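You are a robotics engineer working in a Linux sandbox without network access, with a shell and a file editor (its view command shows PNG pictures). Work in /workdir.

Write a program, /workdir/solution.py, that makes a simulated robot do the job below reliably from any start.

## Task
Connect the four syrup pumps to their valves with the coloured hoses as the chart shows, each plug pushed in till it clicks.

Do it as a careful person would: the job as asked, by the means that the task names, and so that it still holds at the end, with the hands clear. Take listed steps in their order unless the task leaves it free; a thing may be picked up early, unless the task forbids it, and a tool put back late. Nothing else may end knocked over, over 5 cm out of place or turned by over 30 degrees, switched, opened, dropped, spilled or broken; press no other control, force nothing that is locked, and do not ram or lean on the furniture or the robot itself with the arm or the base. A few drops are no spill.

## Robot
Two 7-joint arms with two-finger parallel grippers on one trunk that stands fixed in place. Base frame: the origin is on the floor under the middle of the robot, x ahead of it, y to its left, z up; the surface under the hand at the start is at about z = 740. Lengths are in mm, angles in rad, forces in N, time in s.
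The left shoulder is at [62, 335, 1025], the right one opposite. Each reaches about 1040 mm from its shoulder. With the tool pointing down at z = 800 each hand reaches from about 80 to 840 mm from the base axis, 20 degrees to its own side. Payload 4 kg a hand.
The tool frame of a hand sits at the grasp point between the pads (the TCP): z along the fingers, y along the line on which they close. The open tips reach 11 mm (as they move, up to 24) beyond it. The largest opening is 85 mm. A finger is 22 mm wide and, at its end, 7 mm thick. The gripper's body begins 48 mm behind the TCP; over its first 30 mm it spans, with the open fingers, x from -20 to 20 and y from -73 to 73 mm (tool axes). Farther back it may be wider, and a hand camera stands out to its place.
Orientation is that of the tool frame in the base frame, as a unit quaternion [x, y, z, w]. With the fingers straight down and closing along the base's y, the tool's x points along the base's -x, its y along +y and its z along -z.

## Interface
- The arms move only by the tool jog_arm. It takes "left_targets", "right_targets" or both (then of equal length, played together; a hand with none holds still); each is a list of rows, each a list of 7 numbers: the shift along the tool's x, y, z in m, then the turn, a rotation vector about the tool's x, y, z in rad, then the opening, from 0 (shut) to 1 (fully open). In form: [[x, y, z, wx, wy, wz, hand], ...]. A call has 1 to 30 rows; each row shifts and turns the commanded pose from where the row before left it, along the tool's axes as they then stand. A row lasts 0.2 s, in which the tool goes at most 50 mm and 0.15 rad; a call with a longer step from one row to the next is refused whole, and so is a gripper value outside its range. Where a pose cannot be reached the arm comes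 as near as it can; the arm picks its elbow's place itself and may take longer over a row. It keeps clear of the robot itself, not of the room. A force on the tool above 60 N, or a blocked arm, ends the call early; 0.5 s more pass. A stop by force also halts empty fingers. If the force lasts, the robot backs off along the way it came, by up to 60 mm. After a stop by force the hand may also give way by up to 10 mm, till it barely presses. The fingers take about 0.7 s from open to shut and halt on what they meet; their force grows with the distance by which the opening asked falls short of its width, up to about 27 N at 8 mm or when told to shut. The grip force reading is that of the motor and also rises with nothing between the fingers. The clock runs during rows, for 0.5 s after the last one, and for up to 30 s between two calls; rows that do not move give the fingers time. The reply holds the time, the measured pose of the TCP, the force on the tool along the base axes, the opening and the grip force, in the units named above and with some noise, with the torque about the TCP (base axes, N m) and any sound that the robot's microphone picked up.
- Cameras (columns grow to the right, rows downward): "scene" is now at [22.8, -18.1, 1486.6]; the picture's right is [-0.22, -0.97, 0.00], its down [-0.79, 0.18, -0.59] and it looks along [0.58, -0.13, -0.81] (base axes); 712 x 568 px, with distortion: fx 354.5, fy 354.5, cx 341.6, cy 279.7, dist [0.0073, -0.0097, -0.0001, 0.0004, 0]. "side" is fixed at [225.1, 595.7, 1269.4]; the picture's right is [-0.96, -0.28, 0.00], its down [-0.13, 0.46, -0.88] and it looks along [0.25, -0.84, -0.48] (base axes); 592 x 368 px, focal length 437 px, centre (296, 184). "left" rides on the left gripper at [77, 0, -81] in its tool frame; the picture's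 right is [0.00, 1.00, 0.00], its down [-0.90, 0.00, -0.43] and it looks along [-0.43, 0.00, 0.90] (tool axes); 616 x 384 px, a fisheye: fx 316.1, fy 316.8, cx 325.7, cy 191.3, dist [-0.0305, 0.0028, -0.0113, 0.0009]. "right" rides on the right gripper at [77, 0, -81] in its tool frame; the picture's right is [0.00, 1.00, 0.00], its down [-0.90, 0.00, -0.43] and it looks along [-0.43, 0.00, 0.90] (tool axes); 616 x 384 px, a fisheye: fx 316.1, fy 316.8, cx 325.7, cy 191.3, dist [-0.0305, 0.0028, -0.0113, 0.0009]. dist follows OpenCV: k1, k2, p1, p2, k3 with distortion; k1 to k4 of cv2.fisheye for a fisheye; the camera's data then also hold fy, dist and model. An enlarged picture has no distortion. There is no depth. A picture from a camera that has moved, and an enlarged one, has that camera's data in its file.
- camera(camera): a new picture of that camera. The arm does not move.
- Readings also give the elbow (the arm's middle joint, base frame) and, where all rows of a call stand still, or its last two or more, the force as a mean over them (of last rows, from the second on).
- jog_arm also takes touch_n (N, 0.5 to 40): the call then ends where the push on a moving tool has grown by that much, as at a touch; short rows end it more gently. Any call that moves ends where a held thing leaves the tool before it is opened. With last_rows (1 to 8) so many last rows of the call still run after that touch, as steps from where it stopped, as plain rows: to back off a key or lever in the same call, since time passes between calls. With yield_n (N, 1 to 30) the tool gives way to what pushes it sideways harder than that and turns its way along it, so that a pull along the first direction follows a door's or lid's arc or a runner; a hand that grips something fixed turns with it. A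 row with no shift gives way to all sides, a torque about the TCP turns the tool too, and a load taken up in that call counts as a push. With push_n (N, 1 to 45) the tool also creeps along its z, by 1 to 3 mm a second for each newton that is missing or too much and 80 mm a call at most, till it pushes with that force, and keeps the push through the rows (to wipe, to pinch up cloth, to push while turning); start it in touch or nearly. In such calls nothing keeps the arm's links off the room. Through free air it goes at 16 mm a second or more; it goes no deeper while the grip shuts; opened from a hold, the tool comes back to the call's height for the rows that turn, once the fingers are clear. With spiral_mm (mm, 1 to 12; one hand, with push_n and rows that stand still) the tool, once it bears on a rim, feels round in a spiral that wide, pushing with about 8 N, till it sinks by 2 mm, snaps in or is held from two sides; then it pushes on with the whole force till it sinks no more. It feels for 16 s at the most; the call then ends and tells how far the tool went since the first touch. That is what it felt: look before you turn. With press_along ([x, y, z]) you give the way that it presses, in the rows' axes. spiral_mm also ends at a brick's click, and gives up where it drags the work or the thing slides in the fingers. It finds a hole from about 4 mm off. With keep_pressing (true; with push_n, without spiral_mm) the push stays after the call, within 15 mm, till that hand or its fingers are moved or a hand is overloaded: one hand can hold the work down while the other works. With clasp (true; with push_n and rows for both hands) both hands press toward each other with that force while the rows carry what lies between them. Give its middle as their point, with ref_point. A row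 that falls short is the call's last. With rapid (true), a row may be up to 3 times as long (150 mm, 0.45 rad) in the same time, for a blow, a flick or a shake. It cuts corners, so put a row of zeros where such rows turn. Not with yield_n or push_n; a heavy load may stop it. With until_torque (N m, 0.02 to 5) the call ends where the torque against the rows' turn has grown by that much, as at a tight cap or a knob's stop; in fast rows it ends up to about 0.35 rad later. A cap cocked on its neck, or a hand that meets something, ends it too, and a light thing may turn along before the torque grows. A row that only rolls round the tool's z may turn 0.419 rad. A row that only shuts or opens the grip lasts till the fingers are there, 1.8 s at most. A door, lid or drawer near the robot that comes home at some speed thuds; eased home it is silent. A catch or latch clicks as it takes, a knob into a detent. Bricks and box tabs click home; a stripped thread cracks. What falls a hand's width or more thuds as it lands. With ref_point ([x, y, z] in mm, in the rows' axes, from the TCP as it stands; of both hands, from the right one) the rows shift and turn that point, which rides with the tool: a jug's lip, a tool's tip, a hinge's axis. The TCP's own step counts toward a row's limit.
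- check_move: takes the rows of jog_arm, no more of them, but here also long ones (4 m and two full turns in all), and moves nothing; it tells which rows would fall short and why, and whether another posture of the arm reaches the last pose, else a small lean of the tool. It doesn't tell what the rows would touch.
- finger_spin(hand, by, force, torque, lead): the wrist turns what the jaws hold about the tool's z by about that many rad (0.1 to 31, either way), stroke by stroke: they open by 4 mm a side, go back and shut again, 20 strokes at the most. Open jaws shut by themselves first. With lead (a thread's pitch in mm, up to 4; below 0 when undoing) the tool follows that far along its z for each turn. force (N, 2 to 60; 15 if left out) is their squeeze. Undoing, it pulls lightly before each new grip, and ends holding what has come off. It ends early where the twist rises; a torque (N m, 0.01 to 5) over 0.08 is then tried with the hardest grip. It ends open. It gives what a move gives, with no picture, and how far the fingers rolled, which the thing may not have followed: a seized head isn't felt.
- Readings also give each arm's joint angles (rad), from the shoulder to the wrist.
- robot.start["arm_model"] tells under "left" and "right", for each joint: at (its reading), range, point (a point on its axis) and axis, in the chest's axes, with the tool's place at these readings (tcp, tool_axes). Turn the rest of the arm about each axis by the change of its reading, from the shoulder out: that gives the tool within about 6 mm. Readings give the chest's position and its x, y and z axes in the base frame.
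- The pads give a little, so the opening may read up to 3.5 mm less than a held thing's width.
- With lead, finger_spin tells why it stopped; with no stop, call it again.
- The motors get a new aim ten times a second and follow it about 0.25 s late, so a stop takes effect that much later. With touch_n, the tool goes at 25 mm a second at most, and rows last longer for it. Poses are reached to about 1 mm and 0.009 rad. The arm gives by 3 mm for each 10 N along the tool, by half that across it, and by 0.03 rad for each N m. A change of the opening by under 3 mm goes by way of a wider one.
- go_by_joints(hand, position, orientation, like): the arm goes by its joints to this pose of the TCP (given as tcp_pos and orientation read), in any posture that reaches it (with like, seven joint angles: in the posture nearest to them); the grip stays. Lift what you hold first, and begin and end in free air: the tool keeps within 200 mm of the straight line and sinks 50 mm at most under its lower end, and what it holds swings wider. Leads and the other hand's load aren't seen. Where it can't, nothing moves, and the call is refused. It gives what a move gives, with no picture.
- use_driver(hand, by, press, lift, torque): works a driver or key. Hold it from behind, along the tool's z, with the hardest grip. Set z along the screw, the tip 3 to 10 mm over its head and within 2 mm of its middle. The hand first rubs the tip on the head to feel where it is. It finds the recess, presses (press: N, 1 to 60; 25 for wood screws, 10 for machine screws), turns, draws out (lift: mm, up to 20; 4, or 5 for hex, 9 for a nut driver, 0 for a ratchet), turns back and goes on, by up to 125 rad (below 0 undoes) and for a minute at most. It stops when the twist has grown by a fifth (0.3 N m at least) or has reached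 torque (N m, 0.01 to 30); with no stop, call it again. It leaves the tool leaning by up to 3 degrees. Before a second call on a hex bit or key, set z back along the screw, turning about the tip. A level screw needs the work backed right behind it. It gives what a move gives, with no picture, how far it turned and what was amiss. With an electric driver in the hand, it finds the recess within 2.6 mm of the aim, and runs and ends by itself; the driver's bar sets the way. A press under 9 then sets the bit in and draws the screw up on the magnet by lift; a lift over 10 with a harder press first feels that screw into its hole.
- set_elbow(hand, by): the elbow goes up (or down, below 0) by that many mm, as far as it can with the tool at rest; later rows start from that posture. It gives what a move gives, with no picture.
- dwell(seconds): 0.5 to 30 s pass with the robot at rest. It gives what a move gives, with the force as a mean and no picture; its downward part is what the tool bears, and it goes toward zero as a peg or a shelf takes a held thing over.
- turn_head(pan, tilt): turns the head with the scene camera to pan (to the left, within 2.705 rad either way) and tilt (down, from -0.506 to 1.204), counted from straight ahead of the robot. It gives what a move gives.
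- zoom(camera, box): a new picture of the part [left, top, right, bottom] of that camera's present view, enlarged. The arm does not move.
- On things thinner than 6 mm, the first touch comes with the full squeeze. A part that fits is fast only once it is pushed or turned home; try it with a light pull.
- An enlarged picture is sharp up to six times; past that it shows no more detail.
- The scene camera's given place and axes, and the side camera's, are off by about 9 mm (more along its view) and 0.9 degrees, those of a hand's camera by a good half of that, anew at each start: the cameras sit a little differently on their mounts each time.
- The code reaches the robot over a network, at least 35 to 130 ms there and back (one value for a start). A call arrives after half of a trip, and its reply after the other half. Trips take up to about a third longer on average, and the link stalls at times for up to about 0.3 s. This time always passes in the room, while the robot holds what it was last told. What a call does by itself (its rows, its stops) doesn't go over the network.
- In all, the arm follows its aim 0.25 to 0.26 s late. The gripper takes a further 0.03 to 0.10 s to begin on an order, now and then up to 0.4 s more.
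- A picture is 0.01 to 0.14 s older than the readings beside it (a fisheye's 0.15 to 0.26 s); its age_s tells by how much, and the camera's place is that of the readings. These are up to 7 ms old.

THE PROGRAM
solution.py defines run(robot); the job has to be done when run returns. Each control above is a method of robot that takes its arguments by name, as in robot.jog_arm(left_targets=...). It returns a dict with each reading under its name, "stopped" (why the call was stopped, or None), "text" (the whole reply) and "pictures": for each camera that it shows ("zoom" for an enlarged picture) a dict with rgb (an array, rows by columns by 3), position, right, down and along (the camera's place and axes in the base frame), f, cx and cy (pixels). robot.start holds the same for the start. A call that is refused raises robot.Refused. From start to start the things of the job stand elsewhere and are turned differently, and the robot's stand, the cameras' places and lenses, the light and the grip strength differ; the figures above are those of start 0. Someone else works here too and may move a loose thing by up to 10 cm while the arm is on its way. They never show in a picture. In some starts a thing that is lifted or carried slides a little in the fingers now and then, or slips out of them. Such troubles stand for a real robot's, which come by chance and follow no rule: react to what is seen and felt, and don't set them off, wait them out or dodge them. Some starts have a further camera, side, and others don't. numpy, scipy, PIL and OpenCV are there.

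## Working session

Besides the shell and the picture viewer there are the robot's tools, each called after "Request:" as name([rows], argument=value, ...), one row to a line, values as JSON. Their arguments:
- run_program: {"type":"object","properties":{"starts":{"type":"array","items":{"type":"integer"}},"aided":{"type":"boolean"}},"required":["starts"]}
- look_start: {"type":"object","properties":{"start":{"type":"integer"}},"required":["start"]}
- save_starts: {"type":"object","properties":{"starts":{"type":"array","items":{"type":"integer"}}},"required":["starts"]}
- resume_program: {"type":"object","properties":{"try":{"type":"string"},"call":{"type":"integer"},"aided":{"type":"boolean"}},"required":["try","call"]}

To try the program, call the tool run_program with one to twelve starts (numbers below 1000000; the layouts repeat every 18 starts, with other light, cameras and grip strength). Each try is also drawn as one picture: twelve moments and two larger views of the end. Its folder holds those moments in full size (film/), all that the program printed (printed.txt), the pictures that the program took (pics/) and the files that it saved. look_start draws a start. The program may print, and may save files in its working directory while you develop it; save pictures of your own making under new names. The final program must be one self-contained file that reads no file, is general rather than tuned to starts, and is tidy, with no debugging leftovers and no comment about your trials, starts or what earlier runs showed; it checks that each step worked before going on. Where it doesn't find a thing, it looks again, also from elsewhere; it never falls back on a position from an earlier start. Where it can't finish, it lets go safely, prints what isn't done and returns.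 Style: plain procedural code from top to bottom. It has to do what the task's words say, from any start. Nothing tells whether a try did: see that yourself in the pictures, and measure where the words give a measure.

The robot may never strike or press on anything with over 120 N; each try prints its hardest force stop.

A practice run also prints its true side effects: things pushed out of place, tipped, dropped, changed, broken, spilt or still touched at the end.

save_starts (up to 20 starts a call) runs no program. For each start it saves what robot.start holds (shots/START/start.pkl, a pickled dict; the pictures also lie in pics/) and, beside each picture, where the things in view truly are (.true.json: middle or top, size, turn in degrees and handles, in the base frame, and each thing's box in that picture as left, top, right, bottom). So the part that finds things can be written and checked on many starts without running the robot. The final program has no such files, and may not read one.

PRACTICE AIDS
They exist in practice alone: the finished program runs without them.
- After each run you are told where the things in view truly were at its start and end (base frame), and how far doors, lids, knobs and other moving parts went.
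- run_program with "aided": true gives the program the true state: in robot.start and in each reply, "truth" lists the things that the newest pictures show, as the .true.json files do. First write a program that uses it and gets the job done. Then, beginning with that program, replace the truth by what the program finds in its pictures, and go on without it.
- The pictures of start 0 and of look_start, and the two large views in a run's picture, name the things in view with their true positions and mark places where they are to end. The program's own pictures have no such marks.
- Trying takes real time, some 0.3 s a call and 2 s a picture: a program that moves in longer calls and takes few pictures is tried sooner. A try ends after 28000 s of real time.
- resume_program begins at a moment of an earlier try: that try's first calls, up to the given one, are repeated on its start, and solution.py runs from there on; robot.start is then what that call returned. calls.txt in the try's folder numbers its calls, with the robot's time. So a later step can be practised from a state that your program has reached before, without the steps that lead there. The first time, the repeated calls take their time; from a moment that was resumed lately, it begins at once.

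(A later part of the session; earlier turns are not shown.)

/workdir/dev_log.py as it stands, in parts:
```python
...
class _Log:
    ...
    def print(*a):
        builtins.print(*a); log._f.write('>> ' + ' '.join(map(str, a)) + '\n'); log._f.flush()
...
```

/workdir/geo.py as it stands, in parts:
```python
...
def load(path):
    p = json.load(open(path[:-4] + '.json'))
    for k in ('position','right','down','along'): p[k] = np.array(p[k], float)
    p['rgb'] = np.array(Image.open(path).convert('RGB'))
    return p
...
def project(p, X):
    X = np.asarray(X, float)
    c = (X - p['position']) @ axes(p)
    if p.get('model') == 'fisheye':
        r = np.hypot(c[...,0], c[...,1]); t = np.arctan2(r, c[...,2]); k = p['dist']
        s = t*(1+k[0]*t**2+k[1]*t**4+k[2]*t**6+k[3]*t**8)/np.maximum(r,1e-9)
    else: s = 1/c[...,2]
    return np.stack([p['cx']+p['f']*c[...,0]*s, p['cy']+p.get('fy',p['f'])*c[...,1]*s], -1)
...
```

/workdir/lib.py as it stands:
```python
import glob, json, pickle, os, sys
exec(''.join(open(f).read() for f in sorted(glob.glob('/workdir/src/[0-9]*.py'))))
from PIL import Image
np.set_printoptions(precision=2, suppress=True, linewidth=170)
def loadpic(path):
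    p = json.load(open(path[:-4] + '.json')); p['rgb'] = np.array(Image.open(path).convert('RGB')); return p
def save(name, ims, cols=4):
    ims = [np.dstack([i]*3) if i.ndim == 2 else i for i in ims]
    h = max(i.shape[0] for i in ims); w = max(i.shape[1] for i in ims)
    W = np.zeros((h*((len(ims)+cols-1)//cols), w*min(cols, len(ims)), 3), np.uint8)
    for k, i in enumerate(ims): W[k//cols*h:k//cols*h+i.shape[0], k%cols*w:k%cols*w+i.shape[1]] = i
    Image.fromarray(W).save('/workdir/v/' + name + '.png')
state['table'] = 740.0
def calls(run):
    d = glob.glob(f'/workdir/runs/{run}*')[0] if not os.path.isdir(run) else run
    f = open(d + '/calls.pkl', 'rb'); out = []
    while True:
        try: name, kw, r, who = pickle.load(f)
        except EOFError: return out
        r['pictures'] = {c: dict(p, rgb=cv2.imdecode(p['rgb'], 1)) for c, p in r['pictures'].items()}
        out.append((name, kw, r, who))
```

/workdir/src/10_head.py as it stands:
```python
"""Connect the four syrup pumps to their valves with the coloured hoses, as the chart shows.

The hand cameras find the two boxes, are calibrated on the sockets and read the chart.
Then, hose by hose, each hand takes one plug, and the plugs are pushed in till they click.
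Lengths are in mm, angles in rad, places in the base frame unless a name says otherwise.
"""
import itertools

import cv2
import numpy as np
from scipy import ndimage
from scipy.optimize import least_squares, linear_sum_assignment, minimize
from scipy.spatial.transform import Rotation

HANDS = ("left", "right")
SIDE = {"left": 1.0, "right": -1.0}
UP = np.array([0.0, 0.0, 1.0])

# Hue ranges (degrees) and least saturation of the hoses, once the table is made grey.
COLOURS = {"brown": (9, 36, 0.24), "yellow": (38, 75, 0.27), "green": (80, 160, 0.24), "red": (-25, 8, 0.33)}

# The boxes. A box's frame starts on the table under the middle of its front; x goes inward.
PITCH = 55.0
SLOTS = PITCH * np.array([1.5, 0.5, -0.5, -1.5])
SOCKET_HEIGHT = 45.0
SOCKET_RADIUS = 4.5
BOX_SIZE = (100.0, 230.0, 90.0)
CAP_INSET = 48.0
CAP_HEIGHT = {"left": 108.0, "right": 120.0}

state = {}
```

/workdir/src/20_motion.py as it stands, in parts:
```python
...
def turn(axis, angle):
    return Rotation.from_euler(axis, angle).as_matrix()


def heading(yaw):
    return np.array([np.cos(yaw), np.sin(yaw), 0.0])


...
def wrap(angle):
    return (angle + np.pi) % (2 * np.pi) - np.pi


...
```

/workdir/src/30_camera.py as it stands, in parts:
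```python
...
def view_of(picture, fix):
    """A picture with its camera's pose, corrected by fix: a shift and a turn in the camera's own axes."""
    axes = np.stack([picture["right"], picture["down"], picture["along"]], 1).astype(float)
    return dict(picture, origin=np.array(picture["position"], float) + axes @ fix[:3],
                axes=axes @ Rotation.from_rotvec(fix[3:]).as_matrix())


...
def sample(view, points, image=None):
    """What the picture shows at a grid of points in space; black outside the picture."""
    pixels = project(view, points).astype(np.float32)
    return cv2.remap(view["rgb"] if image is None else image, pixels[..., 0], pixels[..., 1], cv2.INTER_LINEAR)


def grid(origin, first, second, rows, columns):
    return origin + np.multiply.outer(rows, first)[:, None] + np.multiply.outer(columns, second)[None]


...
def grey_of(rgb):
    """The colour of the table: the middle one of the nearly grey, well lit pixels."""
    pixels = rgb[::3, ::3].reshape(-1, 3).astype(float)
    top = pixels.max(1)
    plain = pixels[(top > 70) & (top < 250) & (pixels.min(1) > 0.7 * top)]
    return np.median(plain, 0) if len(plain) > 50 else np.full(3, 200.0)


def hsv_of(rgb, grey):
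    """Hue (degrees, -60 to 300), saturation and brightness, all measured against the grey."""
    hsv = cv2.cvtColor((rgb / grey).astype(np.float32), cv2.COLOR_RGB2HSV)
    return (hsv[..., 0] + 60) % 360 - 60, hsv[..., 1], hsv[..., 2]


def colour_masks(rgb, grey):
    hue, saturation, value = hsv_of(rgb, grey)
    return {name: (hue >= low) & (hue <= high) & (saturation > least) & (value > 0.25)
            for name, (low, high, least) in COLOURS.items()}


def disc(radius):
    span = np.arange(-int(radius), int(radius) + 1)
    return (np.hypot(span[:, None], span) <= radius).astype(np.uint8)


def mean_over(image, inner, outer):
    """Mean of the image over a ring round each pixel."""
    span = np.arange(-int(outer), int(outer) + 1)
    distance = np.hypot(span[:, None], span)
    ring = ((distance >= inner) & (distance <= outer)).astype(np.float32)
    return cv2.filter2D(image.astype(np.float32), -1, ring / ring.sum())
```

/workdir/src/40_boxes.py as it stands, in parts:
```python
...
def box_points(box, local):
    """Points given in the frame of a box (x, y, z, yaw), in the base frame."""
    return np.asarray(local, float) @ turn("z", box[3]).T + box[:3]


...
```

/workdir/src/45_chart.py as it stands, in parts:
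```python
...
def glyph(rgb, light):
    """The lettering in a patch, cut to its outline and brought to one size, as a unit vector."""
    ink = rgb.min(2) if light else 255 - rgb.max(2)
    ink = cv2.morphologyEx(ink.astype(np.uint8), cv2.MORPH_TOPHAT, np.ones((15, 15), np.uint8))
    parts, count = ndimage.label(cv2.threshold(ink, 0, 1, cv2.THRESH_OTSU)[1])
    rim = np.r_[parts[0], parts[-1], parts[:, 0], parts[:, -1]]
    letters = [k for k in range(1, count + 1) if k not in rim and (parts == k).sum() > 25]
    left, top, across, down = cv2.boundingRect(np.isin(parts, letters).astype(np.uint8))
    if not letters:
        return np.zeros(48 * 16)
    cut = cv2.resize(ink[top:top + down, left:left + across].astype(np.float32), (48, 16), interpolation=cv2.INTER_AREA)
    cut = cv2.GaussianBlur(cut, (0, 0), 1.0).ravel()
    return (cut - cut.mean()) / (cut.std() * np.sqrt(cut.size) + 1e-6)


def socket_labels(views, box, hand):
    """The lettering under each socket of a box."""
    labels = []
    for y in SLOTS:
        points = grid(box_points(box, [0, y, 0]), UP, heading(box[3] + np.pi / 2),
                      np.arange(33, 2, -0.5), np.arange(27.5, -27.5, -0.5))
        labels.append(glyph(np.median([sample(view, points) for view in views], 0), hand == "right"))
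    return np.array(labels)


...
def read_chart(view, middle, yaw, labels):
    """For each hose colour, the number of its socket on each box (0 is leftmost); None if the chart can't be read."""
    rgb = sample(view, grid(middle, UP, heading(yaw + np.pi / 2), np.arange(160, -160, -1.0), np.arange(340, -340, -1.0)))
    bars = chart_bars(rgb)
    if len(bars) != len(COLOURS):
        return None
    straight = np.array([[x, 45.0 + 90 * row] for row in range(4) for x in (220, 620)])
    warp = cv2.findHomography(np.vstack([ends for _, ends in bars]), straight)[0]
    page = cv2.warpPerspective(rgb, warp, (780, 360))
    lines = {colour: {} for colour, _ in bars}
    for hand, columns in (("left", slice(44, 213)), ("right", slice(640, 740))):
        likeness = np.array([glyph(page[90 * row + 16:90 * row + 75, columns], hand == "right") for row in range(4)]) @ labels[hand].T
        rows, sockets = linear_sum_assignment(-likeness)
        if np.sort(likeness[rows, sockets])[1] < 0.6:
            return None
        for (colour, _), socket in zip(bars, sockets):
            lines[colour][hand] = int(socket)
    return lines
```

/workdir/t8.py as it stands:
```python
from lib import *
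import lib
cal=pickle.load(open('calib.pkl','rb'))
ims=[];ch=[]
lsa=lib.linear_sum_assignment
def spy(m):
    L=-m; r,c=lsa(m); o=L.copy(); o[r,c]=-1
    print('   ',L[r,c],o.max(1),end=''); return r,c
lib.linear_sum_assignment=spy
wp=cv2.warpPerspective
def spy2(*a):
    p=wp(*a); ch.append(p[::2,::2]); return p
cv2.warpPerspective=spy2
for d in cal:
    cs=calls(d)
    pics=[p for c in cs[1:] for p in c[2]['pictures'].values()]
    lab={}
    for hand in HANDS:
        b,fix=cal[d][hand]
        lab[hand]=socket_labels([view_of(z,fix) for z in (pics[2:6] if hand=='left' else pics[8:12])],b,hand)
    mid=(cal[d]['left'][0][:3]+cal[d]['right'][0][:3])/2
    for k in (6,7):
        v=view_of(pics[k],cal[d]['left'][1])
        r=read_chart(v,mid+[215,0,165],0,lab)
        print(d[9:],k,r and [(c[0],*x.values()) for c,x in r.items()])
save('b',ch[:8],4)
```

View /workdir/v/b.png

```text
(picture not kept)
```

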